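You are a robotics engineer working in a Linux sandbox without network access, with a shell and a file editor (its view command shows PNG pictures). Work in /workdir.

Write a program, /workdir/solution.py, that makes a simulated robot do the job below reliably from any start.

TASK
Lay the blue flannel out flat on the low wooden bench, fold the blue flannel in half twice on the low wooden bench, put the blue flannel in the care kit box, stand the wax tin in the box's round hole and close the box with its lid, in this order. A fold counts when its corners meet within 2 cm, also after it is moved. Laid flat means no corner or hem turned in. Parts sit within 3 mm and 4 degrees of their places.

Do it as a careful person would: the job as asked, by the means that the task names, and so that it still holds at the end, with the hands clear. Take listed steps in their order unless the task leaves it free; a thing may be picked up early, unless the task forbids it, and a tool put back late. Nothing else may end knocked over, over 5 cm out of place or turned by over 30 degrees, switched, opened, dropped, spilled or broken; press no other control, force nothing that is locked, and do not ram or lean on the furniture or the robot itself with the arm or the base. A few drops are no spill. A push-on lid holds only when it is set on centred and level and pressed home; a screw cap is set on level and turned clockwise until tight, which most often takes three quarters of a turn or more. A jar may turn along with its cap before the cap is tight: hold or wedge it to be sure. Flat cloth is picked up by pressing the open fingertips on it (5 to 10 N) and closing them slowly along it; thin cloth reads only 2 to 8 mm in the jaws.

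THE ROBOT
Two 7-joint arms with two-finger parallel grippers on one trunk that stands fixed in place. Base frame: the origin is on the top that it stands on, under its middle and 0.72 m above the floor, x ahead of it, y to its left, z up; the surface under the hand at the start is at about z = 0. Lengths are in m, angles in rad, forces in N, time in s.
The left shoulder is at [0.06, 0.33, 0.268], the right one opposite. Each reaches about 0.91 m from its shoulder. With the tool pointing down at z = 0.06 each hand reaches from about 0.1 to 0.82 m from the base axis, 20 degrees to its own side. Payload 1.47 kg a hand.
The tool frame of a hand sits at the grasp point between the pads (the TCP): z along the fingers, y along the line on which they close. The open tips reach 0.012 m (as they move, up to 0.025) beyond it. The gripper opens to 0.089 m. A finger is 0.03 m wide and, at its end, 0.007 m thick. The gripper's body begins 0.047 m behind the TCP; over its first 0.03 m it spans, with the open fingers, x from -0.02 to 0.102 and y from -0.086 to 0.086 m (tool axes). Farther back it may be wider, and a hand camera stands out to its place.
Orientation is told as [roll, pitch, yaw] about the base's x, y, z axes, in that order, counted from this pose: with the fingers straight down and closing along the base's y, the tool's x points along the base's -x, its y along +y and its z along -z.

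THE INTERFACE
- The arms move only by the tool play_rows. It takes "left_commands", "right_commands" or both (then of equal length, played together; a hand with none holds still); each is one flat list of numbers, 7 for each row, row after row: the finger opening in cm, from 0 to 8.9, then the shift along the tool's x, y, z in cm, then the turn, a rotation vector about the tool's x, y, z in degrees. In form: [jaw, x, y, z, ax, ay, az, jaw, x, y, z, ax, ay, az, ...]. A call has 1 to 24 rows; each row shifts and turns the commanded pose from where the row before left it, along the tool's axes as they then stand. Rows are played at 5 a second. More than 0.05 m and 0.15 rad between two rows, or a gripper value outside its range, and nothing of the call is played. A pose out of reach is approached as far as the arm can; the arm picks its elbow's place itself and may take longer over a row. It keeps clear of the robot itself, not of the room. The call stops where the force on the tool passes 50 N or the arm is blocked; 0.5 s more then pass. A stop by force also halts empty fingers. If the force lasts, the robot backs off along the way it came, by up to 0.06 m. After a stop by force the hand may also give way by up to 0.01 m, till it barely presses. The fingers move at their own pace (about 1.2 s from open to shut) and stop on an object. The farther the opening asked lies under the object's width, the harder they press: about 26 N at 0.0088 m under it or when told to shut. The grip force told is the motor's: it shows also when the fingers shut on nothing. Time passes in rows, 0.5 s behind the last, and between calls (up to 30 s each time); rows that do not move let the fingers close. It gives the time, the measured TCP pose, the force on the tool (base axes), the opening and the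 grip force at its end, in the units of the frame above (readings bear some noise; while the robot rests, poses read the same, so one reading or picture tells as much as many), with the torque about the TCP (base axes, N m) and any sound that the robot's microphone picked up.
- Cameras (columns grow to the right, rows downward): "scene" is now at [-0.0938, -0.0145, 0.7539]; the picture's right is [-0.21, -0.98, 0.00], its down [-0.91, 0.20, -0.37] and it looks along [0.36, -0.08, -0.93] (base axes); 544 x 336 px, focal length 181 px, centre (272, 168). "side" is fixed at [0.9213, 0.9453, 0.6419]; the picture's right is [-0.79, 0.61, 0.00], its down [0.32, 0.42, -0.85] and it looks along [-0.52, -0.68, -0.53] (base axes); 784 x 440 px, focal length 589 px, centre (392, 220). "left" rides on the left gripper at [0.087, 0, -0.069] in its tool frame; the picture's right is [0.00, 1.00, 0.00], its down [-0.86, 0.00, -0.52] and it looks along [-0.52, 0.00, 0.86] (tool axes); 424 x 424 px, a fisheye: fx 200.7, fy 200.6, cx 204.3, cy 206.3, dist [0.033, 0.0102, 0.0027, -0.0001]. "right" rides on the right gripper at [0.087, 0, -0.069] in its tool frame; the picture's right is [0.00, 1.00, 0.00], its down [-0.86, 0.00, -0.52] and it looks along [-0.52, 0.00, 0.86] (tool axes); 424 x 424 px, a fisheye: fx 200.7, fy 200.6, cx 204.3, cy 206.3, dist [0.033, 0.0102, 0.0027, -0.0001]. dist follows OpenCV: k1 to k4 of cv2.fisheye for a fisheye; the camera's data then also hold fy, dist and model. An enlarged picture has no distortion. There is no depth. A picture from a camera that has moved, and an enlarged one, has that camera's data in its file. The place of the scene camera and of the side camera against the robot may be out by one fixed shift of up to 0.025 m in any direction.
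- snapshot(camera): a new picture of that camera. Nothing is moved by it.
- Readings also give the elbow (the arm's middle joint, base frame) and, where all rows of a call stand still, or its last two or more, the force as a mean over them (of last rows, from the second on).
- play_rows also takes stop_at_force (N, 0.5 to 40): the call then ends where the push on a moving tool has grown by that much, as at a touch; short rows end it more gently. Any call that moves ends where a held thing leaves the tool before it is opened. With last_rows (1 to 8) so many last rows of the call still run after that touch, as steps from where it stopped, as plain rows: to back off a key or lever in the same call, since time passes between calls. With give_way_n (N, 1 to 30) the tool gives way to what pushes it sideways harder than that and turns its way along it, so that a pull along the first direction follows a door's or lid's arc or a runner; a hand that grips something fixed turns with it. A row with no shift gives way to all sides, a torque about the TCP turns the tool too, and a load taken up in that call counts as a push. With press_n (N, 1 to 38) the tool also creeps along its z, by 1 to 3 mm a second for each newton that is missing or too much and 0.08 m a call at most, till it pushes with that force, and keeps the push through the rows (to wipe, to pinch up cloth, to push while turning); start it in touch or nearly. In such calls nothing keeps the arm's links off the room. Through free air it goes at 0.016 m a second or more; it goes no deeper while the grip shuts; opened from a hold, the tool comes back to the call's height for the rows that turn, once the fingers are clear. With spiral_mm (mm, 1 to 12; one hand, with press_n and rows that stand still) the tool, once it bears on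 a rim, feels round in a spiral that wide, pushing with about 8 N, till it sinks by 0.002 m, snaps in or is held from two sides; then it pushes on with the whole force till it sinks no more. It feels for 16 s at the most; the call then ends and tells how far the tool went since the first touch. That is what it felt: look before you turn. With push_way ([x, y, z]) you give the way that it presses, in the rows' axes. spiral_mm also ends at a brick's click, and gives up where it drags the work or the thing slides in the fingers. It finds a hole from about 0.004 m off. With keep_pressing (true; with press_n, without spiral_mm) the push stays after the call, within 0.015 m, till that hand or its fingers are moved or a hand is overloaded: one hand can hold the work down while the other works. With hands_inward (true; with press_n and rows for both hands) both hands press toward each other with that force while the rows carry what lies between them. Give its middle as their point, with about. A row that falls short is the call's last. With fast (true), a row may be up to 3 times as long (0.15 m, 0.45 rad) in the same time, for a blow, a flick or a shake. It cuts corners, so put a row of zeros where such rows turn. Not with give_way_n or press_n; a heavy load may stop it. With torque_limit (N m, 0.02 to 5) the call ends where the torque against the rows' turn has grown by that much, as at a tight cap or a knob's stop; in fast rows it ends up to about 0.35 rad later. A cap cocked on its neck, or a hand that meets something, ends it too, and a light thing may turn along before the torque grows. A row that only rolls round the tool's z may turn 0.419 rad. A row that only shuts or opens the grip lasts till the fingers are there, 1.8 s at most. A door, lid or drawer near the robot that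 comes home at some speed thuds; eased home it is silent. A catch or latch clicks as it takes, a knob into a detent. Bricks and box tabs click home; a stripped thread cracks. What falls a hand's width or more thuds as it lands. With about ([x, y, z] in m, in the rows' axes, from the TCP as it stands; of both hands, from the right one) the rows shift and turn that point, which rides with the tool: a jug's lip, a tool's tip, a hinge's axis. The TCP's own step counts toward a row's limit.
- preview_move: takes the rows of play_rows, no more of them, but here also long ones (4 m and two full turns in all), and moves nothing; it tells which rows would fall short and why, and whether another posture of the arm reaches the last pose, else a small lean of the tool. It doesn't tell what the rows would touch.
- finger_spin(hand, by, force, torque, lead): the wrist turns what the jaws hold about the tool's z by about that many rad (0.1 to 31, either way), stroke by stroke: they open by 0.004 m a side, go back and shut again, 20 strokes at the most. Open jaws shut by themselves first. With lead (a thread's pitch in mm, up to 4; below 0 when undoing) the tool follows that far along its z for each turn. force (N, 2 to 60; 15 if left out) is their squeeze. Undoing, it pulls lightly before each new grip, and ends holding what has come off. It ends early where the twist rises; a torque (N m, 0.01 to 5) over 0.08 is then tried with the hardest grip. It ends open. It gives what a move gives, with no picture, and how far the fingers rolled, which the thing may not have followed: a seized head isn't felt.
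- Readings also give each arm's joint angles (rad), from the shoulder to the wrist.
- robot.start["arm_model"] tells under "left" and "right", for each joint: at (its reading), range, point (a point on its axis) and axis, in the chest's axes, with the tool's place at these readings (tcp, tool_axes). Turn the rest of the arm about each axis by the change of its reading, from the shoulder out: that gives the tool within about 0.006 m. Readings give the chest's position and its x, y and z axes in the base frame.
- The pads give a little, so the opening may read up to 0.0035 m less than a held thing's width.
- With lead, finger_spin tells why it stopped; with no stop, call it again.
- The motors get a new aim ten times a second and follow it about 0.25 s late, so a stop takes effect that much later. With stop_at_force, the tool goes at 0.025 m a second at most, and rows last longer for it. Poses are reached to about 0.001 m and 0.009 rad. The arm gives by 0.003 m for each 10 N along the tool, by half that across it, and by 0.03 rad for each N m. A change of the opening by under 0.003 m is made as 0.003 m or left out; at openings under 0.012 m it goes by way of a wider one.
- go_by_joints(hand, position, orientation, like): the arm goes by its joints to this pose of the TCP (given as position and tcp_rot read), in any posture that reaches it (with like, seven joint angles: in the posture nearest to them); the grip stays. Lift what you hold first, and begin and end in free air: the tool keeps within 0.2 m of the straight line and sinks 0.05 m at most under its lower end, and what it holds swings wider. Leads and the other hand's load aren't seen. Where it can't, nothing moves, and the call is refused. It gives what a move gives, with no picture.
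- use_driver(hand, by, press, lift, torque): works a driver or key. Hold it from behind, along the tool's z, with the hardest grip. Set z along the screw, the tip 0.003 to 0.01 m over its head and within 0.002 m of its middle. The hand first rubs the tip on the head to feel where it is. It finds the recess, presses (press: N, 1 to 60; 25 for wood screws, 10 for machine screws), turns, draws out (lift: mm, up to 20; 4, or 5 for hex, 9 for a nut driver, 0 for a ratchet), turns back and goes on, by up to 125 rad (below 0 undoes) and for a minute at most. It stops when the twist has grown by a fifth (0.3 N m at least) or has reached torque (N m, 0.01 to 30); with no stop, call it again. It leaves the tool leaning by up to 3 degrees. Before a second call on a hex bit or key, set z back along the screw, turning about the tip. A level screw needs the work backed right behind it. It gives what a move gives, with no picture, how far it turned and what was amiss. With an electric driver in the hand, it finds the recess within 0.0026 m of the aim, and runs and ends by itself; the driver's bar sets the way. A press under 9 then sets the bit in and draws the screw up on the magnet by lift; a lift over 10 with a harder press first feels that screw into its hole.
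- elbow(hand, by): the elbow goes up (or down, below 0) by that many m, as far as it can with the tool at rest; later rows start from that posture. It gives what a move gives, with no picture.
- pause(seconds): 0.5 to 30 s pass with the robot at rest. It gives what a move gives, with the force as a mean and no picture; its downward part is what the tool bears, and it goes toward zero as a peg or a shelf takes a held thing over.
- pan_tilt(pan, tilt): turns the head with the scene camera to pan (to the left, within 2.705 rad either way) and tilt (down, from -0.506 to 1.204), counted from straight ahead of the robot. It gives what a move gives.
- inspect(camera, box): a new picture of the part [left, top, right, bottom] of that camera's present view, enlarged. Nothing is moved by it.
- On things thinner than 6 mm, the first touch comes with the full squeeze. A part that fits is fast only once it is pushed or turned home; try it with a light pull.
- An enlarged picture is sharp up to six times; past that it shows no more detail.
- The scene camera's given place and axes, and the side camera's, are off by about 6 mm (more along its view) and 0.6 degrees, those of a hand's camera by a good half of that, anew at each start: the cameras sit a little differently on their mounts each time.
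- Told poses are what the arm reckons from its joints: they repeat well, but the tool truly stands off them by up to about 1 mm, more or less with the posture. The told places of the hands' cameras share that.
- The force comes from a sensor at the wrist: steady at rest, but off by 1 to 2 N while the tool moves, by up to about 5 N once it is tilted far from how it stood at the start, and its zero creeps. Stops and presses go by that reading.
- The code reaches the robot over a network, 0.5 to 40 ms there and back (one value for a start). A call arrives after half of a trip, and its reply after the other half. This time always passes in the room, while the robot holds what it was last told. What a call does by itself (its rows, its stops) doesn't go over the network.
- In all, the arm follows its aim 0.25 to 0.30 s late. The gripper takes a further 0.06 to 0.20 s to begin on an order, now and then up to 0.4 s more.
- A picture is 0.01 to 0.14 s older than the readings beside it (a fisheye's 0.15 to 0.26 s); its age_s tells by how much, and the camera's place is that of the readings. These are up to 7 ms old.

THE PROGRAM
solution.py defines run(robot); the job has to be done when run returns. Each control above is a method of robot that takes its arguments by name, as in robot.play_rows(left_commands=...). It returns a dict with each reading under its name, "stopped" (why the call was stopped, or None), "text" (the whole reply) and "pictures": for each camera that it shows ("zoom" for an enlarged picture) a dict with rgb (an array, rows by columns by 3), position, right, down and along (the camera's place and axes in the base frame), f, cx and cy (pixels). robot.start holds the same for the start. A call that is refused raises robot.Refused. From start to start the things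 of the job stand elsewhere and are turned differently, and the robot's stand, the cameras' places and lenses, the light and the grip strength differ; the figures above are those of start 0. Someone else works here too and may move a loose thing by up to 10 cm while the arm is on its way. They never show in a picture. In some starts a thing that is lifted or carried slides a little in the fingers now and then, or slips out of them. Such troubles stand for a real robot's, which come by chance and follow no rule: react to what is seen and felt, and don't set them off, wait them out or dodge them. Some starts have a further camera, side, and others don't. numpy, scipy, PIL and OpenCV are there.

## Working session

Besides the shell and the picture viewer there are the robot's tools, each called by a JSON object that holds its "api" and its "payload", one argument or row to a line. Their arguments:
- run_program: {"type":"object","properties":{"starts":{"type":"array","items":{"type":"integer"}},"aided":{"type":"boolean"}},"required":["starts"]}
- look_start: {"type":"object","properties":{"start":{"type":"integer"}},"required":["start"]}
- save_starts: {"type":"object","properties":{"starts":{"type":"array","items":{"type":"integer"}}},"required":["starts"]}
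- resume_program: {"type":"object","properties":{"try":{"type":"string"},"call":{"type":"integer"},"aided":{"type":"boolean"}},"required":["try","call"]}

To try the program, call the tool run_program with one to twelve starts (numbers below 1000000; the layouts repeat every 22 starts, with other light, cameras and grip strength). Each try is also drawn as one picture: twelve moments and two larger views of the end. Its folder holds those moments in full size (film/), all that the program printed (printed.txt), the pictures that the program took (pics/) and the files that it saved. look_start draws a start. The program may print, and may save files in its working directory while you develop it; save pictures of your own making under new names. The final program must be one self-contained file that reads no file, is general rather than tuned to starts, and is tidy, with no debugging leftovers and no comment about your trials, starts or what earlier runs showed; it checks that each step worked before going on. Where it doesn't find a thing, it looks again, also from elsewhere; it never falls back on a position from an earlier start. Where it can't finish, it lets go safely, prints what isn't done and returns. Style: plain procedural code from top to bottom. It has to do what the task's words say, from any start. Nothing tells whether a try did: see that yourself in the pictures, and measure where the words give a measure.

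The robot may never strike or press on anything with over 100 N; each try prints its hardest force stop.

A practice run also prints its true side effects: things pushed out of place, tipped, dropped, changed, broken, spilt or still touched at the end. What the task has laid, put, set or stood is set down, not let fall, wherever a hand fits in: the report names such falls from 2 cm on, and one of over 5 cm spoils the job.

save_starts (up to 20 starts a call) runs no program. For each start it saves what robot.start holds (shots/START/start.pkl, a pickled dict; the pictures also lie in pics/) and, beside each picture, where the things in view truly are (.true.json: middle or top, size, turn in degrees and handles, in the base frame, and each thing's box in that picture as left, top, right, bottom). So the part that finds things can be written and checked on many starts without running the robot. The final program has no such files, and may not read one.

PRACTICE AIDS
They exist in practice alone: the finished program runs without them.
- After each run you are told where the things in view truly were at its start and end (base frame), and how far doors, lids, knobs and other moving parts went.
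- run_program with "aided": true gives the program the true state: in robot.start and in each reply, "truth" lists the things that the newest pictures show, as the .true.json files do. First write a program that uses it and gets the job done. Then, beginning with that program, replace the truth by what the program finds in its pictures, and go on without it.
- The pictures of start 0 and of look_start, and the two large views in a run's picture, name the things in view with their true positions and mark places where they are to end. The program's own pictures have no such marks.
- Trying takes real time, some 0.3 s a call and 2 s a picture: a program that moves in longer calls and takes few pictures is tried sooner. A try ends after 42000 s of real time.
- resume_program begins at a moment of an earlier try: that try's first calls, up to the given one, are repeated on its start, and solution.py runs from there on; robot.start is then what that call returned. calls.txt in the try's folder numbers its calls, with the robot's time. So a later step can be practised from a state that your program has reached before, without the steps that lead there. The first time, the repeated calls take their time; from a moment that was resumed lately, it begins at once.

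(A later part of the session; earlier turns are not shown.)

```bash
cd /workdir && cat src/head.py src/devlog.py src/motion.py src/e7.py
```

```text
from itertools import combinations, permutations, product

import cv2
import numpy as np
from scipy.ndimage import gaussian_filter1d, map_coordinates, maximum_filter1d
from scipy.optimize import least_squares
from scipy.spatial.transform import Rotation as Rot

HALF_PX = 0.5
HANDS = ("left", "right")
SHOULDER = {"left": np.array([0.06, 0.33]), "right": np.array([0.06, -0.33])}
FINGERS_DOWN = np.diag([-1.0, 1.0, -1.0])
TIP = 0.025                      # the shut fingertips lie this far beyond the TCP
OPEN = 0.089
SIDE = 0.295                     # of the square flannel
CREASE = SIDE / 4 - 0.008        # from the middle of a fold to the fingertips that lay its crease down

ROBOT = {}                       # the robot and its newest readings
JAW = {"left": OPEN, "right": OPEN}
AT = {}                          # where the things were last seen


class Trouble(Exception):
    """A step that could not be finished."""

import pickle, time, traceback
np.set_printoptions(precision=4, suppress=True, linewidth=200)
EVENTS = []
TAG = [""]
SIDECAM = {}
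T0 = time.time()

def log(*a):
    with open("log.txt", "a") as f:
        print(f"[{ROBOT.get('clock', 0):6.1f} {time.time() - T0:5.0f}]", *a, file=f)

def note_picture(pic):
    EVENTS.append({"tag": TAG[0], "camera": pic["camera"], "position": pic["position"], "cx": pic["cx"], "clock": ROBOT["clock"], "truth": ROBOT.get("truth"),
                   "mount": {k: v.copy() for k, v in MOUNT.items()}, "pose": {h: measured(h) for h in HANDS}})
    pickle.dump(EVENTS, open("events.pkl", "wb"))

def truth(name):
    for e in [ROBOT] + EVENTS[::-1] + [ROBOT["robot"].start]:
        for t in e.get("truth") or []:
            if t["name"] == name:
                return t

def show(tag, *hands):
    for h in hands or HANDS:
        log(tag, h, measured(h), "F", ROBOT[h + "_wrist_force"], "w", ROBOT[h + "_grip_width"], ROBOT[h + "_grasp_force"], "q", ROBOT[h + "_joint angles"])

def spy(tag, point, size=0.2):
    start = SIDECAM or ROBOT["robot"].start["pictures"]
    if "side" not in start:
        return
    TAG[0] = tag
    pic = start["side"]
    u, v = project(pic, point)
    r = size * pic["f"] / np.linalg.norm(point - pic["position"])
    box = np.clip([u - r, v - r * 0.56, u + r, v + r * 0.56], 0, [784, 440, 784, 440])
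    if box[2] - box[0] > 20 and box[3] - box[1] > 10:
        picture("side", box)
    t = truth("blue flannel")
    log(tag, "true", t["own_corners"], t["top_z"], t["lies_open"])

STAT = []
V = {}

def check(name, place, share):
    t = truth({"box": "care kit box", "lid": "maple box lid", "tin": "red wax tin"}[name])
    if t:
        log("check", name, TAG[0], "share %.2f" % share, "err mm", ((place[:2] - t["centre"][:2]) * 1000).round(1), "deg", np.degrees(wrap(place[2] - np.radians(t["yaw"]), np.pi)).round(1) * (name != "tin"),
            "z", place[3].round(4), place[4:], "true", t["centre"], t["tilt"])

def cloth_stat(shown, view):
    t = truth("blue flannel")
    text = "\n %.0fs s%s a%.2f" % (ROBOT["clock"], shown, view["area"] / SIDE**2)
    if t:
        oc = np.array(t["own_corners"])
        d = np.sort(np.linalg.norm(oc[:, None] - oc[None], axis=-1)[np.triu_indices(4, 1)])
        log("seen", shown, "true", t["own_corners"], t["lies_open"], t["top_z"])
        d = (d * 1000).round().astype(int)
        text += " %s o%.2f z%.0f" % (d[-1:] if d[-1] < 120 else d[:2] if d[1] < 120 else d[:4], t["lies_open"], t["top_z"] * 1000)
    STAT.append(text + ":")

def note_bite(hands):
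    for hand in hands:
        show("bite", hand)
    STAT.append("/".join("%s%.1f" % (hand[0], width(hand) * 1000) for hand in hands))

def corner_name(point):
    t = truth("blue flannel")
    if not t:
        return "?"
    d = np.linalg.norm(np.array(t["own_corners"])[:, :2] - point, axis=1)
    return str(d.argmin()) if d.min() < 0.012 else "x"

def note_corners(corners):
    log("corners", [(corner_name(c["point"]), c["point"], round(c["doubt"], 1)) for c in corners])

def note_pair(corners, first, held):
    STAT.append("pair(%s)" % " ".join(h[0] + corner_name(corners[h]["point"]) + "*" * (h == first) for h in HANDS) + "drag%.0f" % (1000 * np.linalg.norm(held[:2] - corners[first]["grip"][:2])))

def note_trouble(trouble):
    log(traceback.format_exc())
    STAT.append("!! " + str(trouble).replace("the commanded pose", "|").split("|")[0][:90])

def note_call(name):
    if name not in ("snapshot", "inspect"):
        with open("moves.txt", "a") as f:
            print("%.1f" % ROBOT["clock"], name, *[x for h in HANDS for x in (h[0], measured(h)[:4].round(3), np.round(ROBOT[h + "_joint angles"], 2), ROBOT[h + "_grip_width"], ROBOT[h + "_grasp_force"])], file=f)

def note_gather(grips):
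    TAG[0] = "gathered"
    for hand in HANDS:
        show("gathered", hand); log("torque", ROBOT[hand + "_torque"])
        picture(hand)
    t = truth("blue flannel")
    if t:
        a, b = grips["left"][:2], grips["right"][:2]
        oc = np.array(t["own_corners"])
        STAT.append("sym" + ",".join("%.0f" % (1000 * v) for v in cross(unit(a - b), oc[:, :2] - a)))

# ---------------------------------------------------------------- moving
# A pose is [x, y, z, yaw, lean x, lean y, opening]: the place of the shut fingertips, the unwrapped turn about the
# vertical, a lean as a level rotation vector, and the finger opening.

STILL = np.array([0.003, 0.003, 0.003, 0.02, 0.02, 0.02])


def call(name, **arguments):
    reply = getattr(ROBOT["robot"], name)(**arguments)
    ROBOT.update(reply)
    note_call(name)
    return reply


def other(hand):
    return HANDS[hand == "left"]


def heading(angle):
    return np.stack([np.cos(angle), np.sin(angle)], -1)


def angle_of(v):
    return np.arctan2(v[..., 1], v[..., 0])


def wrap(angle, period=2 * np.pi):
    return (angle + period / 2) % period - period / 2


def left_of(v):
    return np.stack([-v[..., 1], v[..., 0]], -1)


def pose(xy, z, yaw, jaw, toward=(0.0, 0.0)):
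    """toward: the level direction that the wrist leans to, as long as the lean in rad."""
    xy, toward = np.asarray(xy, float), np.asarray(toward)
    return np.stack(np.broadcast_arrays(xy[..., 0], xy[..., 1], z, yaw, -toward[..., 1], toward[..., 0], jaw), -1)


def toward_of(p):
    return -left_of(p[..., 4:6])


def tool_axes(p):
    return (Rot.from_rotvec([p[4], p[5], 0]) * Rot.from_euler("z", p[3])).as_matrix() @ FINGERS_DOWN


def pose_of(tip, axes, about, jaw):
    """The pose of fingertips with these tool axes, its yaw within half a turn of about."""
    lean = np.cross([0, 0, 1.0], -axes[:, 2])
    lean = unit(lean) * np.arctan2(np.linalg.norm(lean), -axes[2, 2])
    upright = Rot.from_rotvec(-lean).as_matrix() @ axes @ FINGERS_DOWN
    return np.r_[tip, about + wrap(angle_of(upright[:2, 0]) - about), lean[:2], jaw]


def measured(hand):
    axes = Rot.from_euler("xyz", ROBOT[hand + "_tcp_rot"]).as_matrix() @ FINGERS_DOWN
    tip = np.array(ROBOT[hand + "_position"]) + TIP * axes[:, 2]
    wrist = ROBOT[hand + "_joint angles"][6] * (1 if hand == "left" else -1)
    return pose_of(tip, axes, angle_of(tip[:2] - SHOULDER[hand]) - np.pi + wrist, JAW[hand])


def width(hand):
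    return ROBOT[hand + "_grip_width"]


def holds(hand):
    return JAW[hand] == 0 and width(hand) > 0.0008


def must(stopped):
    if stopped:
        raise Trouble(stopped)


def changed(p, xy=None, z=None, yaw=None, jaw=None, toward=None):
    return pose(p[:2] if xy is None else xy, p[2] if z is None else z, p[3] if yaw is None else yaw,
                p[6] if jaw is None else jaw, toward_of(p) if toward is None else toward)


def play(tracks, **options):
    """Plays rows of poses, one list for each hand that moves."""
    rows = {}
    for hand, track in tracks.items():
        track = [measured(hand)] + list(track)
        axes = [tool_axes(p) for p in track]
        tcp = [p[:3] - TIP * a[:, 2] for p, a in zip(track, axes)]
        rows[hand] = [[np.clip(track[k + 1][6], 0, OPEN) * 100, *(axes[k].T @ (tcp[k + 1] - tcp[k]) * 100),
                       *Rot.from_matrix(axes[k].T @ axes[k + 1]).as_rotvec(degrees=True)] for k in range(len(track) - 1)]
    for first in range(0, len(rows[hand]), 24):
        part = {hand: np.round(r[first:first + 24], 4) for hand, r in rows.items()}
        reply = call("play_rows", **{hand + "_commands": r.ravel().tolist() for hand, r in part.items()}, **options)
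        JAW.update({hand: r[-1, 0] / 100 for hand, r in part.items()})
        if reply["stopped"]:
            log("stopped", reply["stopped"])
            return reply["stopped"]
    for hand, track in tracks.items():
        if np.linalg.norm((measured(hand) - track[-1])[:3]) > 0.012 and "press_n" not in options:
            log("fell short", hand, track[-1], reply["text"])
            return "the %s hand fell short" % hand
    return None


def move(paths, step=0.04, turn=0.13, jaw_step=1.0, rest=0, **options):
    """Moves one hand or both through the given poses in straight lines; tells why it was stopped, if it was."""
    paths = {hand: np.vstack([measured(hand), path]) for hand, path in paths.items()}
    tracks = {hand: [] for hand in paths}
    steps = np.broadcast_to(step, len(next(iter(paths.values()))) - 1)
    for k, length in enumerate(steps):
        count = 1
        for path in paths.values():
            d = path[k + 1] - path[k]
            count = max(count, np.linalg.norm(d[:3]) / length, np.linalg.norm(d[3:6]) / turn, abs(d[6]) / jaw_step)
        count = int(np.ceil(count - 1e-6))
        for hand, path in paths.items():
            tracks[hand] += list(np.linspace(path[k], path[k + 1], count + 1)[1:])
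    return play({hand: track + track[-1:] * rest for hand, track in tracks.items()}, **options)


def segment_gap(a, b, c, d):
    """Distance between the segments ab and cd; below zero where they cross."""
    def to_segment(p, s, t):
        along = np.clip(((p - s) * (t - s)).sum(-1) / (((t - s) ** 2).sum(-1) + 1e-12), 0, 1)
        return np.linalg.norm(p - s - along[..., None] * (t - s), axis=-1)
    gap = np.minimum(np.minimum(to_segment(a, c, d), to_segment(b, c, d)), np.minimum(to_segment(c, a, b), to_segment(d, a, b)))
    crossing = (cross(b - a, c - a) * cross(b - a, d - a) < 0) & (cross(d - c, a - c) * cross(d - c, b - c) < 0)
    return np.where(crossing, -gap, gap)


def reach_room(hand, xy):
    """How far inside its upright working range a hand is at this place."""
    out = np.linalg.norm(xy - SHOULDER[hand], axis=-1)
    return np.minimum(np.minimum(0.71 - out, out - 0.25), np.minimum(np.linalg.norm(xy - SHOULDER[other(hand)], axis=-1), np.linalg.norm(xy, axis=-1)) - 0.16)


def pair_room(left, right):
    apart = segment_gap(SHOULDER["left"], left, SHOULDER["right"], right) - 0.10
    return np.minimum(np.minimum(reach_room("left", left), reach_room("right", right)), apart)


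def hand_balls(hand, p):
    """Balls that enclose a hand and its forearm: centres and radii."""
    linkage = 0.025 + p[6] / 2
    local = np.array([[0, 0, -0.015, 0.02], [0, linkage, -0.06, 0.02], [0, -linkage, -0.06, 0.02], [0, 0.02, -0.1, 0.04],
                      [0, -0.02, -0.1, 0.04], [0, 0.02, -0.14, 0.04], [0, -0.02, -0.14, 0.04], [0, 0, -0.2, 0.047], [0, 0, -0.26, 0.05],
                      [0.094, 0, -0.11, 0.025], [0.06, 0, -0.135, 0.015], [-0.036, 0, -0.125, 0.023]])
    centres = p[:3] + local[:, :3] @ tool_axes(p).T
    back = np.r_[SHOULDER[hand], 0.55] - centres[8]
    forearm = centres[8] + np.outer([0.076, 0.15, 0.22, 0.29], unit(back))
    return np.vstack([centres, forearm]), np.r_[local[:, 3], [0.058] * 4]


def hands_gap(left, right):
    (a, ra), (b, rb) = hand_balls("left", left), hand_balls("right", right)
    return (np.linalg.norm(a[:, None] - b[None], axis=-1) - ra[:, None] - rb[None]).min()


def way_gap(left, right):
    """The least gap between the hands along two paths that are followed together."""
    return min(hands_gap(a, b) for k in range(len(left) - 1)
               for a, b in zip(np.linspace(left[k], left[k + 1], 9), np.linspace(right[k], right[k + 1], 9)))


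def wrist_turn(hand, p):
    """About how far the last joint is turned from its middle in a pose."""
    out = p[..., :2] - SHOULDER[hand]
    return p[..., 3] - angle_of(out) + np.pi - 1.6 * cross(out, toward_of(p)) / np.linalg.norm(out, axis=-1)


def wrist_room(hand, path):
    """How far the wrist stays from the ends of its turn along a path."""
    return 3.05 - np.abs(wrist_turn(hand, np.asarray(path))).max()


def leaned(hand, p):
    """The pose with the wrist leaned toward the shoulder as far as the reach asks."""
    out = p[:2] - SHOULDER[hand]
    short = np.linalg.norm(out) - (0.056 + np.sqrt(0.649**2 - (p[2] + 0.004) ** 2))
    return p if short <= 0 else changed(p, toward=-unit(out) * min(short / 0.24, 0.6))


def within_reach(hand, p):
    wrist = p[:3] - 0.325 * tool_axes(p)[:, 2]
    return np.hypot(np.linalg.norm(wrist[:2] - SHOULDER[hand]) - 0.076, wrist[2] - 0.321) < 0.645


def turned(path, by):
    return np.asarray(path) + [0, 0, 0, by, 0, 0, 0]


def best_turn(hand, path, period=np.pi):
    """The path with the hand turned by whole periods so that the wrist has room and least to turn."""
    now = measured(hand)[3]
    choices = [turned(path, k * period) for k in range(-8, 9)]
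    return min(choices, key=lambda c: abs(np.atleast_2d(c)[0, 3] - now) - 30 * min(wrist_room(hand, c) - 0.4, 0))


def best_turns(paths):
    """As best_turn for two hands, which also have to keep clear of each other; None where they can't. A hand that holds
    something stays turned as it is."""
    choices = {hand: [c for c in (turned(paths[hand], k * np.pi) for k in ([0] if holds(hand) else range(-5, 6))) if wrist_room(hand, c) > 0.1]
               for hand in HANDS}
    best, least = None, np.inf
    for left, right in product(choices["left"], choices["right"]):
        gap = way_gap(left, right)
        cost = -300 * min(gap - 0.025, 0) + sum(abs(c[0, 3] - measured(hand)[3]) - 20 * min(wrist_room(hand, c) - 0.4, 0)
                                                for hand, c in zip(HANDS, (left, right)))
        if gap > 0.004 and cost < least:
            best, least = {"left": left, "right": right}, cost
    return best


def within_turn(hand, xy, yaw):
    toward = angle_of(xy - SHOULDER[hand])
    return np.clip(yaw, toward - 5.6, toward - 0.65)


def parked(hand):
    xy, now = SHOULDER[hand] + 0.33 * heading(-0.6 if hand == "right" else 0.45), measured(hand)
    return pose(xy, 0.2, within_turn(hand, xy, now[3]), now[6])


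def arc(hand, start, end):
    """About the poses that a hand passes when its joints turn evenly from one pose to the other."""
    path, out = np.linspace(start, end, 12), np.array([start[:2], end[:2]]) - SHOULDER[hand]
    path[:, :2] = SHOULDER[hand] + np.linspace(*np.linalg.norm(out, axis=1), 12)[:, None] * heading(np.linspace(*angle_of(out), 12))
    return path


def go(hand, p):
    """Brings a hand to a pose by its joints, with the elbow above the line from the shoulder to the hand."""
    if (np.abs(p - measured(hand))[:6] < STILL).all() and abs(ROBOT[hand + "_joint angles"][2]) < 0.2:
        return
    axes, out, sign = tool_axes(p), angle_of(p[:2] - SHOULDER[hand]), -1 if hand == "left" else 1
    try:
        stopped = call("go_by_joints", hand=hand, position=(p[:3] - TIP * axes[:, 2]).tolist(),
                       orientation=Rot.from_matrix(axes @ FINGERS_DOWN).as_euler("xyz").tolist(),
                       like=[sign * out, 0.1, 0, 2.1, 0, 0.9, sign * (out - p[3] - np.pi)])["stopped"]
    except ROBOT["robot"].Refused as refusal:
        log("refused", hand, p, refusal)
        STAT.append("refused")
        stopped = move({hand: arc(hand, measured(hand), changed(p, jaw=JAW[hand]))[1:]})
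    if stopped:
        raise Trouble("the %s hand was stopped on its way: %s" % (hand, stopped))


def route_gap(route):
    """The least gap between the hands when they go to these poses one after the other."""
    at, least = {hand: measured(hand) for hand in HANDS}, np.inf
    for hand, goal in route:
        for at[hand] in arc(hand, at[hand], goal)[1:]:
            least = min(least, hands_gap(at["left"], at["right"]))
    return least


def travel(goals):
    """Brings hands to new poses, well above the bench and clear of each other. An empty hand that has no goal steps aside."""
    goals = {**{hand: parked(hand) for hand in HANDS if not holds(hand)}, **goals}
    legs, aside = list(goals.items()), [(hand, parked(hand)) for hand in goals]
    routes = [before + after for before in ([], aside[:1], aside[1:], aside, aside[::-1]) for after in (legs, legs[::-1])]
    now = {hand: measured(hand) for hand in HANDS}
    last = hands_gap(*({**now, **goals}[hand] for hand in HANDS))
    route = max(routes, key=lambda route: min(route_gap(route), 0.03, last - 0.002))
    if route_gap(route) < min(0.0, hands_gap(now["left"], now["right"]) - 0.002):
        raise Trouble("the hands would meet")
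    for hand, goal in route:
        go(hand, goal)


def picture(camera, box=None):
    reply = call("snapshot", camera=camera) if box is None else call("inspect", camera=camera, box=[int(v) for v in box])
    pic = dict(reply["pictures"][camera if box is None else "zoom"], camera=camera)
    note_picture(pic)
    return pic


def enlarged(pic, points):
    """A new, enlarged picture of the part of a camera's present view that holds these points."""
    uv = project(pic, points)
    size = np.clip(np.ptp(uv, axis=0).max(), 72, 420)
    corner = np.clip((uv.min(0) + uv.max(0) - size) / 2, 0, 423 - size)
    return picture(pic["camera"], [*corner, *(corner.astype(int) + int(size))])


def look_pose(hand, xy, height, yaw, ahead=None, aside=0.0):
    """The pose that holds the hand's camera at this height with the place that far ahead of it and to its left, or as near
    to that as the robot's own body allows."""
    ahead = 0.13 * height if ahead is None else ahead
    xy = xy + (0.087 - ahead) * heading(yaw) - aside * left_of(heading(yaw))
    for post, least in ((np.zeros(2), 0.17), (SHOULDER[other(hand)], 0.23), (SHOULDER[hand], 0.25)):
        xy = post + unit(xy - post) * max(np.linalg.norm(xy - post), least)
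    return leaned(hand, pose(xy, height - 0.094, within_turn(hand, xy, yaw), OPEN))


def look_from(hand, p):
    travel({hand: p})
    play({hand: [changed(measured(hand), jaw=OPEN)]})
    return picture(hand)


def look_down(xy, height, yaw=None, **offsets):
    """A picture from the left hand above a place."""
    xy = np.asarray(xy, float)[:2]
    yaw = within_turn("left", xy, measured("left")[3] if yaw is None else yaw)
    return look_from("left", look_pose("left", xy, height, yaw, **offsets))

ORDER = XORDER

def run(robot):
    ROBOT.update(robot.start, robot=robot)
    k = int(np.argmin(np.linalg.norm(np.array(ORDER) - robot.start["left_position"], axis=1)))
    V.update({"inset": 0.023, "inside hem": (0.012, 0.016)[k // 4 % 2], "hem pull": 0.012, "stroke n": (4, 2.5)[k // 3 % 2], "inside": 0.032, "limit": 250, "tries": 4,
              "level": 0.04, "clamp": (0, 3)[k % 2], "spread": (0, 0.002)[k // 2 % 2]})
    t1, t2 = 0.35, 0.55
    V["land1"] = ((0.21, 0.155, 0), (0.117, 0.111, t1 * 0.3), (0.025, 0.02, t1), (0, 0.009, t1))
    V["land2"] = ((0.2, 0.151, 0), (0.11, 0.107, t2 * 0.3), (0.025, 0.023, t2), (0, 0.012, t2))
    V.update(XVAR)
    log(k, V); print("k", k)
    for part in (survey, pack_flannel, lambda: persist(place_tin, "tin"), lambda: persist(place_lid, "lid")):
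        try:
            part()
        except Trouble as e:
            note_trouble(e); free_hands()
            if part is pack_flannel and not V.get("go on"): break
        except Exception:
            log(traceback.format_exc()); STAT.append(traceback.format_exc()[-150:])
            free_hands(); break
        STAT.append("@%.0f\n" % ROBOT["clock"])
    travel({})
    log("STAT", *STAT)
    print("real", round(time.time() - T0))
```

```bash
cd /workdir && cat src/plan.py src/find.py src/clothvis.py
```

```text
# ---------------------------------------------------------------- where to work

def rectangle(centre, yaw, size):
    """Corners, counter-clockwise."""
    a, b = heading(yaw) * size[0] / 2, left_of(heading(yaw)) * size[1] / 2
    return np.asarray(centre)[..., None, :2] + np.stack([a + b, b - a, -a - b, a - b], -2)


def outside(shape, other):
    """How far the points of other lie beyond the best-parting edge of a convex, counter-clockwise shape."""
    edges = np.roll(shape, -1, -2) - shape
    edges = edges / np.linalg.norm(edges, axis=-1, keepdims=True)
    return cross(other[..., None, :, :] - shape[..., :, None, :], edges[..., :, None, :]).min(-1).max(-1)


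def inside(shape, other):
    """How far all points of other lie within a convex, counter-clockwise shape."""
    edges = np.roll(shape, -1, 0) - shape
    return (cross(edges[:, None], other[..., None, :, :] - shape[:, None]) / np.linalg.norm(edges, axis=1)[:, None]).min((-2, -1))


def shapes_gap(a, b):
    return np.maximum(outside(a, b), outside(b, a))


def footprint(name):
    return rectangle(AT[name], AT[name][2], BOX)


def things():
    """The outlines of all that stands on the bench but the flannel."""
    return [footprint("box"), footprint("lid"), rectangle(AT["tin"], 0, (2 * TIN_RADIUS,) * 2), rectangle((0, 0), 0, (0.18, 0.12)),
            *(rectangle(SHOULDER[hand], 0, (0.13, 0.13)) for hand in HANDS)]


def clearance(shapes):
    """How far convex shapes stay from the things on the bench, and inside the part of it that those things mark out."""
    bench = cv2.convexHull(np.vstack(things()).astype(np.float32))[:, 0].astype(float)
    return np.min([0.02 + inside(bench, shapes)] + [shapes_gap(shapes, thing) for thing in things()], 0)


def finger_room(p):
    """The gap between the fingers of a hand that stands on the bench and the things on it."""
    return min(shapes_gap(rectangle(p, p[3], (0.03, p[6] + 0.02)), thing) for thing in things())


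def point_gaps(points, shape):
    """How far each point lies outside a convex, counter-clockwise shape."""
    return outside(shape, points[..., None, :])


def places(yaws):
    """A grid of places in front of the robot, each with all these directions."""
    x, y, yaw = (g.ravel() for g in np.meshgrid(np.arange(0.24, 0.56, 0.01), np.arange(-0.3, 0.31, 0.01), yaws))
    return np.stack([x, y], 1), heading(yaw)


def work_place(trailing):
    """Where to lay the flannel: its middle and the direction from the right hand to the left. trailing is +1 where the
    flannel is to lie to the left of that direction, else -1."""
    centre, along = places(np.radians(np.arange(0, 181, 7.5)))
    across = along * SIDE / 2
    ahead = left_of(across)
    front, rear = (1.3, 1.0) if trailing > 0 else (1.0, 1.3)
    room = clearance(centre[:, None] + np.stack([across + front * ahead, front * ahead - across, -across - rear * ahead, across - rear * ahead], 1))
    back = trailing * ahead
    arms = np.min([pair_room(centre + 0.9 * across + k * back, centre - 0.9 * across + k * back) for k in (1.5, -0.9)], 0)
    for hand, sign in zip(HANDS, (1, -1)):
        arms = np.minimum(arms, 0.665 - np.linalg.norm(centre + 0.9 * sign * across + 1.5 * back - SHOULDER[hand], axis=1))
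    best = (np.minimum(room, arms + 0.015) + 0.1 * np.minimum(arms, 0.05) + 0.1 * np.minimum(room, 0.05)).argmax()
    log("work place", centre[best], along[best], "room", room[best], "arms", arms[best])
    return centre[best], along[best]


def drag_end(hand, anchor, start):
    """Where a hand can drag the flannel to, away from the anchor, so that it trails over free bench within the other hand's reach."""
    way = heading(np.radians(np.arange(0, 360, 5)))
    end, tail, side = anchor + 0.37 * way, anchor + 0.1 * way, 0.07 * left_of(way)
    room = clearance(np.stack([end + side, tail + side, tail - side, end - side], 1))
    arms = pair_room(end, tail) if hand == "left" else pair_room(tail, end)
    best = (np.minimum(np.minimum(room, arms), 0.03) - 0.05 * np.linalg.norm(end - start, axis=1)).argmax()
    log("drag end", hand, anchor, end[best], room[best], arms[best])
    return end[best]


def spun(vectors, turn):
    vectors = np.asarray(vectors)
    return vectors[..., :1] * heading(turn) + vectors[..., 1:] * left_of(heading(turn))


def arm_room(paths, period):
    """The room for both arms and wrists along paths, given by stop and by choice. The hands may be turned by whole periods."""
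    rooms = [pair_room(*(paths[hand][..., :2] + 0.3 * toward_of(paths[hand]) for hand in HANDS)).min(0)]
    for hand, path in paths.items():
        turns = wrist_turn(hand, path)
        rooms.append(0.12 * (2.85 - np.ptp(turns, axis=0) / 2 - np.abs(wrap((turns.max(0) + turns.min(0)) / 2, period))))
    return np.min(rooms, 0)


def side_by_side(ends, across):
    """The grips for the second fold, at the two long edges of the doubled flannel. The hands turn their cameras away from
    each other and lean outward, so that the pads' outer corners bear on the edges."""
    return {hand: pose(ends[hand] - 0.017 * sign * across, 0.012, angle_of(-sign * across), 0.08, 0.25 * sign * across) for hand, sign in zip(HANDS, (1, -1))}


def second_room(middle, across):
    """The room for the grips of the second fold; across leads from the right hand to the left."""
    grips = side_by_side({"left": middle + SIDE / 4 * across, "right": middle - SIDE / 4 * across}, across)
    return arm_room({hand: grip[None] for hand, grip in grips.items()}, 2 * np.pi)


def before_second(middle, way):
    """How well a first fold that lies here suits the second."""
    return np.minimum(np.maximum(second_room(middle, way), second_room(middle, -way)), 0.025)


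def way_into_box():
    """The middle of the felt, and the way to it over the box's near wall."""
    forward = heading(AT["box"][2])
    return AT["box"][:2] - 0.035 * left_of(forward), forward * np.sign(forward @ AT["box"][:2])


def before_box(middle, way):
    """How well a second fold that lies here suits being drawn into the box by its crease."""
    felt, forward = way_into_box()
    return 0.15 * np.minimum(((felt - 0.17 * forward - middle) * way).sum(-1), 0.08) + 0.015 * way @ forward


def landing_place(grips, landing, outlook):
    """Where to lay a fold down: its middle, the way from there to its crease, and how far the hands turn meanwhile."""
    pivot, across = (grips["left"][:2] + grips["right"][:2]) / 2, grips["left"][:2] - grips["right"][:2]
    turns = angle_of(across) + np.radians(np.arange(-67.5, 68, 7.5))
    middle, way = places(np.r_[turns - np.pi / 2, turns + np.pi / 2])
    turn, length = wrap(angle_of(left_of(way)) - angle_of(across), np.pi), np.linalg.norm(across) + 0.03
    paths = {hand: np.array([np.broadcast_to(grip, (len(turn), 7))] + [
        pose(middle + (CREASE - behind) * way + spun(grip[:2] - pivot, turn), z, grip[3] + turn, 0, spun(toward_of(grip), turn) + tip * way)
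        for behind, z, tip in (landing[0], (-0.03, 0.01, landing[-1][2]))]) for hand, grip in grips.items()}
    rooms = np.array([clearance(rectangle(middle - 0.01 * way, angle_of(way), (0.2, length))),
                      shapes_gap(rectangle(middle + 0.1 * way, angle_of(way), (0.14, length)), footprint("box")),
                      arm_room(paths, 2 * np.pi if grips["left"][4:6].any() else np.pi)])
    best = (2 * np.minimum(rooms.min(0), 0.02) + 0.1 * np.minimum(rooms, 0.06).sum(0) + outlook(middle, way) - 0.003 * np.abs(turn)).argmax()
    log("landing", middle[best], "way %.0f turn %.0f" % (np.degrees(angle_of(way[best])), np.degrees(turn[best])), rooms[:, best], outlook(middle[best], way[best]).round(3))
    return middle[best], way[best], turn[best]

# ---------------------------------------------------------------- looking for things

SWEEPS = ([(0.69, 0.27), (0.47, 0.05), (0.25, -0.17)], [(0.3, 0.45), (0.55, -0.05), (0.22, 0.02)])
MIDDLE = np.array([0.45, 0.05])


def sweep(k):
    """Pictures of the whole bench, from high up."""
    TAG[0] = "sweep"
    return [look_down(xy, 0.42, -2.4, ahead=0.04) for xy in SWEEPS[k % 2]]


def guess(name, pics, centre, half):
    """A thing's place in these pictures, or None. The lid may lie on the bench, on the box or against it."""
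    rough, fit, heights = {"box": (rough_box, fit_box, [RIM]), "lid": (rough_lid, fit_lid, [LID_TOP, LID_SEATED, 0.03]),
                           "tin": (rough_tin, fit_rings, [TIN_TOP, TIN_TOP + 0.01])}[name]
    best, most = None, -1.0
    for z in heights:
        place = rough(pics, centre, half, z)
        if place is not None:
            place, share = fit(pics, place)
            best, most = (place, share) if share > most else (best, most)
        if most > 0.7:
            break
    return best, most


def search(name, pics=None):
    """The rough place of a thing, wherever on the bench it is."""
    for k in range(4):
        pics = pics or sweep(k)
        if name == "flannel":
            views = [view for view in (cloth_view(pic, pic["position"], 0.45) for pic in pics) if view]
            place = max(views, key=lambda view: view["area"] * (1 + view["whole"]))["centre"] if views else None
        else:
            place = guess(name, pics, MIDDLE, 0.55)[0]
        if place is not None:
            return place
        pics = None
    raise Trouble("the %s is nowhere to be seen" % name)


def locate(name, yaw=None):
    """Measures the box, the lid or the tin from above; returns that picture."""
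    for k in range(5):
        TAG[0] = name
        pic = look_down(AT[name], 0.22 if name == "tin" else 0.33, yaw, aside=(0, 0, 0.03, -0.03, 0)[k])
        place, share = guess(name, [pic], AT[name], 0.3)
        if place is None or (k == 2 and share < 0.4):
            AT[name] = search(name)
            continue
        moved, AT[name] = np.linalg.norm(place[:2] - AT[name][:2]), place
        check(name, place, share)
        if moved < 0.03 and share > (0.5 if k < 3 else 0.25):
            return pic
    raise Trouble("could not measure the " + name)


def margin_round(outline, margin):
    out = outline - outline.mean(0)
    return np.c_[outline + margin * out / np.linalg.norm(out, axis=1)[:, None], np.zeros(len(out))]


def see_flannel(height):
    """A view of the whole flannel from above, from an enlarged picture if that shows it whole."""
    for _ in range(5):
        TAG[0] = "flannel"
        z = 0.012 if "box" in AT and point_gaps(AT["flannel"], footprint("box")) < 0 else 0.002
        view = cloth_view(look_down(AT["flannel"], height), AT["flannel"], z=z)
        if view is None:
            AT["flannel"] = search("flannel")
            continue
        AT["flannel"] = (view["outline"].min(0) + view["outline"].max(0)) / 2
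        if view["whole"]:
            TAG[0] = "zoom"
            close = cloth_view(enlarged(view["pic"], margin_round(view["outline"], 0.02)), AT["flannel"], z=z)
            return close if close and close["whole"] else view
        height = min(height + 0.06, 0.45)
    raise Trouble("could not see the whole flannel")


def circle(hand, outline, enlarge=True):
    """Plain and enlarged pictures of what lies within an outline, from up to four sides."""
    centre, radius = cv2.minEnclosingCircle(outline.astype(np.float32))
    centre, height = np.array(centre), np.clip(2 * radius + 0.05, 0.28, 0.4)
    turns = angle_of(centre - SHOULDER[hand]) - 1.0 - 0.95 * np.arange(4)
    plain, close = [], []
    for yaw, ahead, aside, higher in zip(turns, (0.07, 0.04, 0.03, 0.08), (0.06, -0.06, 0.06, -0.06), (0.04, 0, 0, 0.04)):
        p = look_pose(hand, centre, height + higher, yaw, ahead, aside)
        if holds(other(hand)) and route_gap([(hand, p)]) < 0.015:
            continue
        TAG[0] = "survey"
        plain.append(look_from(hand, p))
        TAG[0] = "close"
        if enlarge:
            close.append(enlarged(plain[-1], margin_round(outline, 0.02)))
    if not MOUNT[hand].any():
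        calibrate(hand, ROBOT["bench pictures"] + plain, centre)
        ROBOT["bench pictures"] += plain
    return plain, close


def corners_around(hand, outline):
    """The likely corners of the flannel within an outline, and the flannel's own outline."""
    plain, close = ([view for view in (cloth_view(pic, outline.mean(0), 0.32) for pic in pics) if view] for pics in circle(hand, outline))
    if not plain:
        raise Trouble("the flannel is not where it was")
    corners = likely_corners(close)
    note_corners(corners)
    return corners, max(plain, key=lambda view: view["area"] * (1 + view["whole"]))["outline"]


def find_things(pics):
    for name in ("box", "lid", "tin"):
        AT[name] = search(name, pics)
        check(name, AT[name], 1)


def survey():
    """Finds all four things, and how the left camera sits on its hand."""
    pics = sweep(0)
    learn_bench(pics)
    ROBOT["bench pictures"] = list(pics)
    AT["flannel"] = search("flannel", pics)
    for k in range(3):
        circle("left", rectangle(AT["flannel"] + 0.1 * np.sign(k) * heading(2.5 * k), 0, (0.2, 0.2)), enlarge=False)
        if MOUNT["left"].any():
            return find_things(pics)
    raise Trouble("could not find how the camera sits on the hand")

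# ---------------------------------------------------------------- seeing the flannel

def tints(image):
    """Logarithms of green to red and of blue to green: colour, whatever the brightness."""
    image = cv2.GaussianBlur(image, (0, 0), 0.8) + 3
    return np.log(image[..., 1] / image[..., 0]), np.log(image[..., 2] / image[..., 1])


def cloth_mask(image, valid, least_blue):
    """The flannel in a top view: the bluish patch that holds the most plain blue."""
    green, blue = tints(image)
    core = valid & (blue > 0.03) & (green + blue > 0.15) & (image[..., 2] > 25)
    loose = (valid & (blue > least_blue) & (green + blue > -0.12)).astype(np.uint8)
    count, labels = cv2.connectedComponents(cv2.morphologyEx(loose, cv2.MORPH_OPEN, np.ones((2, 2))) & loose, connectivity=4)
    votes = np.bincount(labels[core], minlength=count)
    votes[0] = 0
    if votes.max() < 300:
        return np.zeros_like(loose)
    mask = cv2.dilate((labels == votes.argmax()).astype(np.uint8), np.ones((3, 3))) & loose
    outlines = cv2.findContours(mask, cv2.RETR_EXTERNAL, cv2.CHAIN_APPROX_NONE)[0]
    return cv2.drawContours(np.zeros_like(mask), [max(outlines, key=cv2.contourArea)], -1, 1, cv2.FILLED)


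def outline_of(mask, points):
    """The outline of a mask in the base frame, counter-clockwise, a point every millimetre."""
    cells = max(cv2.findContours(mask, cv2.RETR_EXTERNAL, cv2.CHAIN_APPROX_NONE)[0], key=len)[:, 0]
    line = gaussian_filter1d(points[cells[:, 1], cells[:, 0], :2], 1.0, axis=0, mode="wrap")
    if cross(line, np.roll(line, -1, 0)).sum() < 0:
        line = line[::-1]
    line = np.vstack([line, line[:1]])
    run = np.r_[0, np.cumsum(np.linalg.norm(np.diff(line, axis=0), axis=1))]
    at = np.arange(0, run[-1], 0.001)
    return np.stack([np.interp(at, run, line[:, 0]), np.interp(at, run, line[:, 1])], 1)


def cross(a, b):
    return a[..., 0] * b[..., 1] - a[..., 1] * b[..., 0]


def unit(v):
    return np.asarray(v, float) / (np.linalg.norm(v) + 1e-12)


def fit_line(points):
    """Middle, direction (from the first point to the last) and scatter of a run of points."""
    middle = points.mean(0)
    _, spread, axes = np.linalg.svd(points - middle, full_matrices=False)
    return middle, axes[0] * np.sign(axes[0] @ (points[-1] - points[0])), spread[1] / np.sqrt(len(points))


def meet(p, d, q, e):
    return p + d * cross(q - p, e) / (cross(d, e) + 1e-12)


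def cloth_view(pic, centre, half=0.3, z=0.002):
    """What one picture shows of the flannel, or None."""
    image, valid, points = top_view(pic, centre, half, z)
    least_blue = -0.13
    if "box" in AT:
        least_blue = np.where(point_gaps(points[..., :2], footprint("box")) < 0.004, 0.06, least_blue)
    mask = cloth_mask(image, valid, least_blue)
    if mask.sum() < 3000:
        return None
    outline = outline_of(mask, points)
    cells = np.round((outline - points[0, 0, :2]) / 0.001).astype(int).clip(0, len(mask) - 1)
    rim = cv2.erode(valid.astype(np.uint8), np.ones((7, 7)), borderValue=0)[cells[:, 0], cells[:, 1]] == 0
    return {"pic": pic, "eye": frame(pic)[0], "mask": mask, "points": points, "outline": outline, "rim": rim,
            "whole": not rim.any(), "area": mask.sum() * 1e-6, "centre": points[mask > 0][:, :2].mean(0)}


def straight_run(line, k, way):
    """The outline as it leaves its point k one way: a place on it, its direction, and for how many millimetres it is straight."""
    middle, direction, _ = fit_line(line[(k + way * np.arange(3, 17)) % len(line)])
    for length in range(20, 64, 4):
        longer = fit_line(line[(k + way * np.arange(3, length + 1)) % len(line)])
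        if longer[2] > 0.0006 + 4e-6 * length:
            return middle, direction, length - 4
        if length <= 32:
            middle, direction, _ = longer
    return middle, direction, 60


def tips_of(view):
    """The pointed places of the outline, each with the two hems that leave it, counter-clockwise first."""
    line = view["outline"]
    back, ahead = line - np.roll(line, 9, 0), np.roll(line, -9, 0) - line
    turn = np.arctan2(cross(back, ahead), (back * ahead).sum(1))
    tips = []
    for k in np.flatnonzero((turn > 0.65) & (turn == maximum_filter1d(turn, 17, mode="wrap")) & ~view["rim"]):
        (p, d, run_d), (q, e, run_e) = straight_run(line, k, 1), straight_run(line, k, -1)
        point, angle = meet(p, d, q, e), np.degrees(np.arccos(np.clip(d @ e, -1, 1)))
        blunt = np.linalg.norm(point - line[k])
        doubt = max(angle - 95, 0) / 25 + 600 * min(blunt, 0.01) - min(run_d, run_e) / 60
        tips.append({"point": point if blunt < 0.008 else line[k], "hems": np.array([d, e]), "runs": (run_d, run_e), "doubt": doubt, "eye": view["eye"]})
    return tips


def crossing(eyes, points):
    """Where the rays from these eyes through these points of the bench meet, and by how much they miss each other."""
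    ways = np.c_[points, np.full(len(points), 0.002)] - eyes
    ways /= np.linalg.norm(ways, axis=1)[:, None]
    across = np.eye(3) - ways[:, :, None] * ways[:, None]
    point = np.linalg.solve(across.sum(0) + np.diag([0, 0, 1e-4]), np.einsum("kij,kj->i", across, eyes))
    return point, np.linalg.norm(np.einsum("kij,kj->ki", across, point - eyes), axis=1).max()


def likely_corners(views):
    """The tips that several views show, the least doubtful first: a true corner lies on the bench, square and with straight
    hems, and the end of a fold doesn't."""
    groups = []
    for tip in sorted((tip for view in views for tip in tips_of(view)), key=lambda tip: tip["doubt"]):
        for group in groups:
            if (np.linalg.norm(group[0]["point"] - tip["point"]) < 0.014 and unit(group[0]["hems"].sum(0)) @ unit(tip["hems"].sum(0)) > 0.7
                    and not any(np.allclose(known["eye"], tip["eye"]) for known in group)):
                group.append(tip)
                break
        else:
            groups.append([tip])
    corners = []
    for group in (group for group in groups if len(group) > 1):
        every = {key: np.array([tip[key] for tip in group]) for key in group[0]}
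        point, miss = crossing(every["eye"], every["point"])
        doubt = np.median(every["doubt"]) + 250 * np.clip(point[2], 0.002, 0.014) + 500 * miss + len(views) - len(group) - 1
        corners.append({"point": point[:2], "hems": np.array([unit(hem) for hem in np.median(every["hems"], 0)]),
                        "runs": np.median(every["runs"], 0), "doubt": doubt})
    return sorted(corners, key=lambda corner: corner["doubt"])


def neighbours(corners, outline):
    """Pairs of corners that one hem may join, the likeliest first; each corner's side tells which of its hems that is."""
    line = gaussian_filter1d(outline, 4.0, axis=0, mode="wrap")
    at = [np.linalg.norm(line - corner["point"], axis=1).argmin() for corner in corners]
    pairs = []
    for (a, start), (b, end) in permutations(zip(corners, at), 2):
        count, chord = (end - start) % len(line), b["point"] - a["point"]
        path = np.vstack([a["point"], np.roll(line, -start, 0)[:count + 1], b["point"]])
        length, apart = np.linalg.norm(np.diff(path, axis=0), axis=1).sum(), np.linalg.norm(chord)
        straight = ramp(apart, 0.22, 0.27) * ramp(np.abs(cross(unit(chord), path - a["point"])).max(), 0.035, 0.015)
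        passed = sum(max(3.5 - corner["doubt"], 0) for corner, k in zip(corners, at) if 15 < (k - start) % len(line) < count - 15)
        misfit = max(length - 0.305, 0) * 60 + max(0.22 - length, 0) * 30 + max(apart - 0.3, 0) * 200
        pairs.append((a["doubt"] + b["doubt"] + misfit + passed - 3 * straight, dict(a, side=0), dict(b, side=1)))
    return sorted(pairs, key=lambda pair: pair[0])


def corners_of(view):
    """The four corners of a flannel that lies squarely, counter-clockwise, each from the two edges next to it."""
    line = view["outline"]
    rough = cv2.boxPoints(cv2.minAreaRect((line * 1000).astype(np.float32))).astype(float) / 1000
    if cross(rough[1] - rough[0], rough[2] - rough[1]) < 0:
        rough = rough[::-1]
    corners = []
    for k in range(4):
        ways = [unit(rough[(k + 1) % 4] - rough[k]), unit(rough[k - 1] - rough[k])]
        edges = []
        for way, inward in (ways, ways[::-1]):
            along, inside = (line - rough[k]) @ way, (line - rough[k]) @ inward
            near = (along > 0.018) & (along < 0.07) & (inside < np.minimum(0.8 * along, 0.035))
            edges.append(fit_line(line[near])[:2] if near.sum() > 15 else (rough[k], way))
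        point = meet(*edges[0], *edges[1])
        corners.append(point if np.linalg.norm(point - rough[k]) < 0.05 else rough[k])
    return np.array(corners)


def side_lengths(corners):
    return np.linalg.norm(np.roll(corners, -1, 0) - corners, axis=1)


def squarely(view):
    """Whether the outline has four corners and not much besides."""
    corners = corners_of(view)
    gaps = np.linalg.norm(view["outline"][:, None] - corners, axis=-1).min(0)
    return gaps.max() < 0.012 and inside(corners, view["outline"]) > -0.032


def folds_shown(view):
    """How many neat folds the outline tells of: 0 where the flannel lies flat, None where it is neither flat nor neatly folded."""
    corners = corners_of(view)
    sides, share = np.sort(side_lengths(corners)), view["area"] / SIDE**2
    short, long = np.sort(cv2.minAreaRect((view["outline"] * 1000).astype(np.float32))[1]) / 1000
    gap = np.linalg.norm(view["outline"][:, None] - corners, axis=-1).min(0).max()
    log("shape", "share %.3f" % share, sides, "rect %.3f %.3f gap %.4f" % (short, long, gap))
    if share > 0.965 and sides[0] > 0.288 and gap < 0.006:
        return 0
    if 0.47 < share and short < 0.159 and 0.288 < sides[2] and long < 0.312 and gap < 0.01:
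        return 1
    if 0.235 < share and long < 0.166 and gap < 0.012:
        return 2
    return None
```

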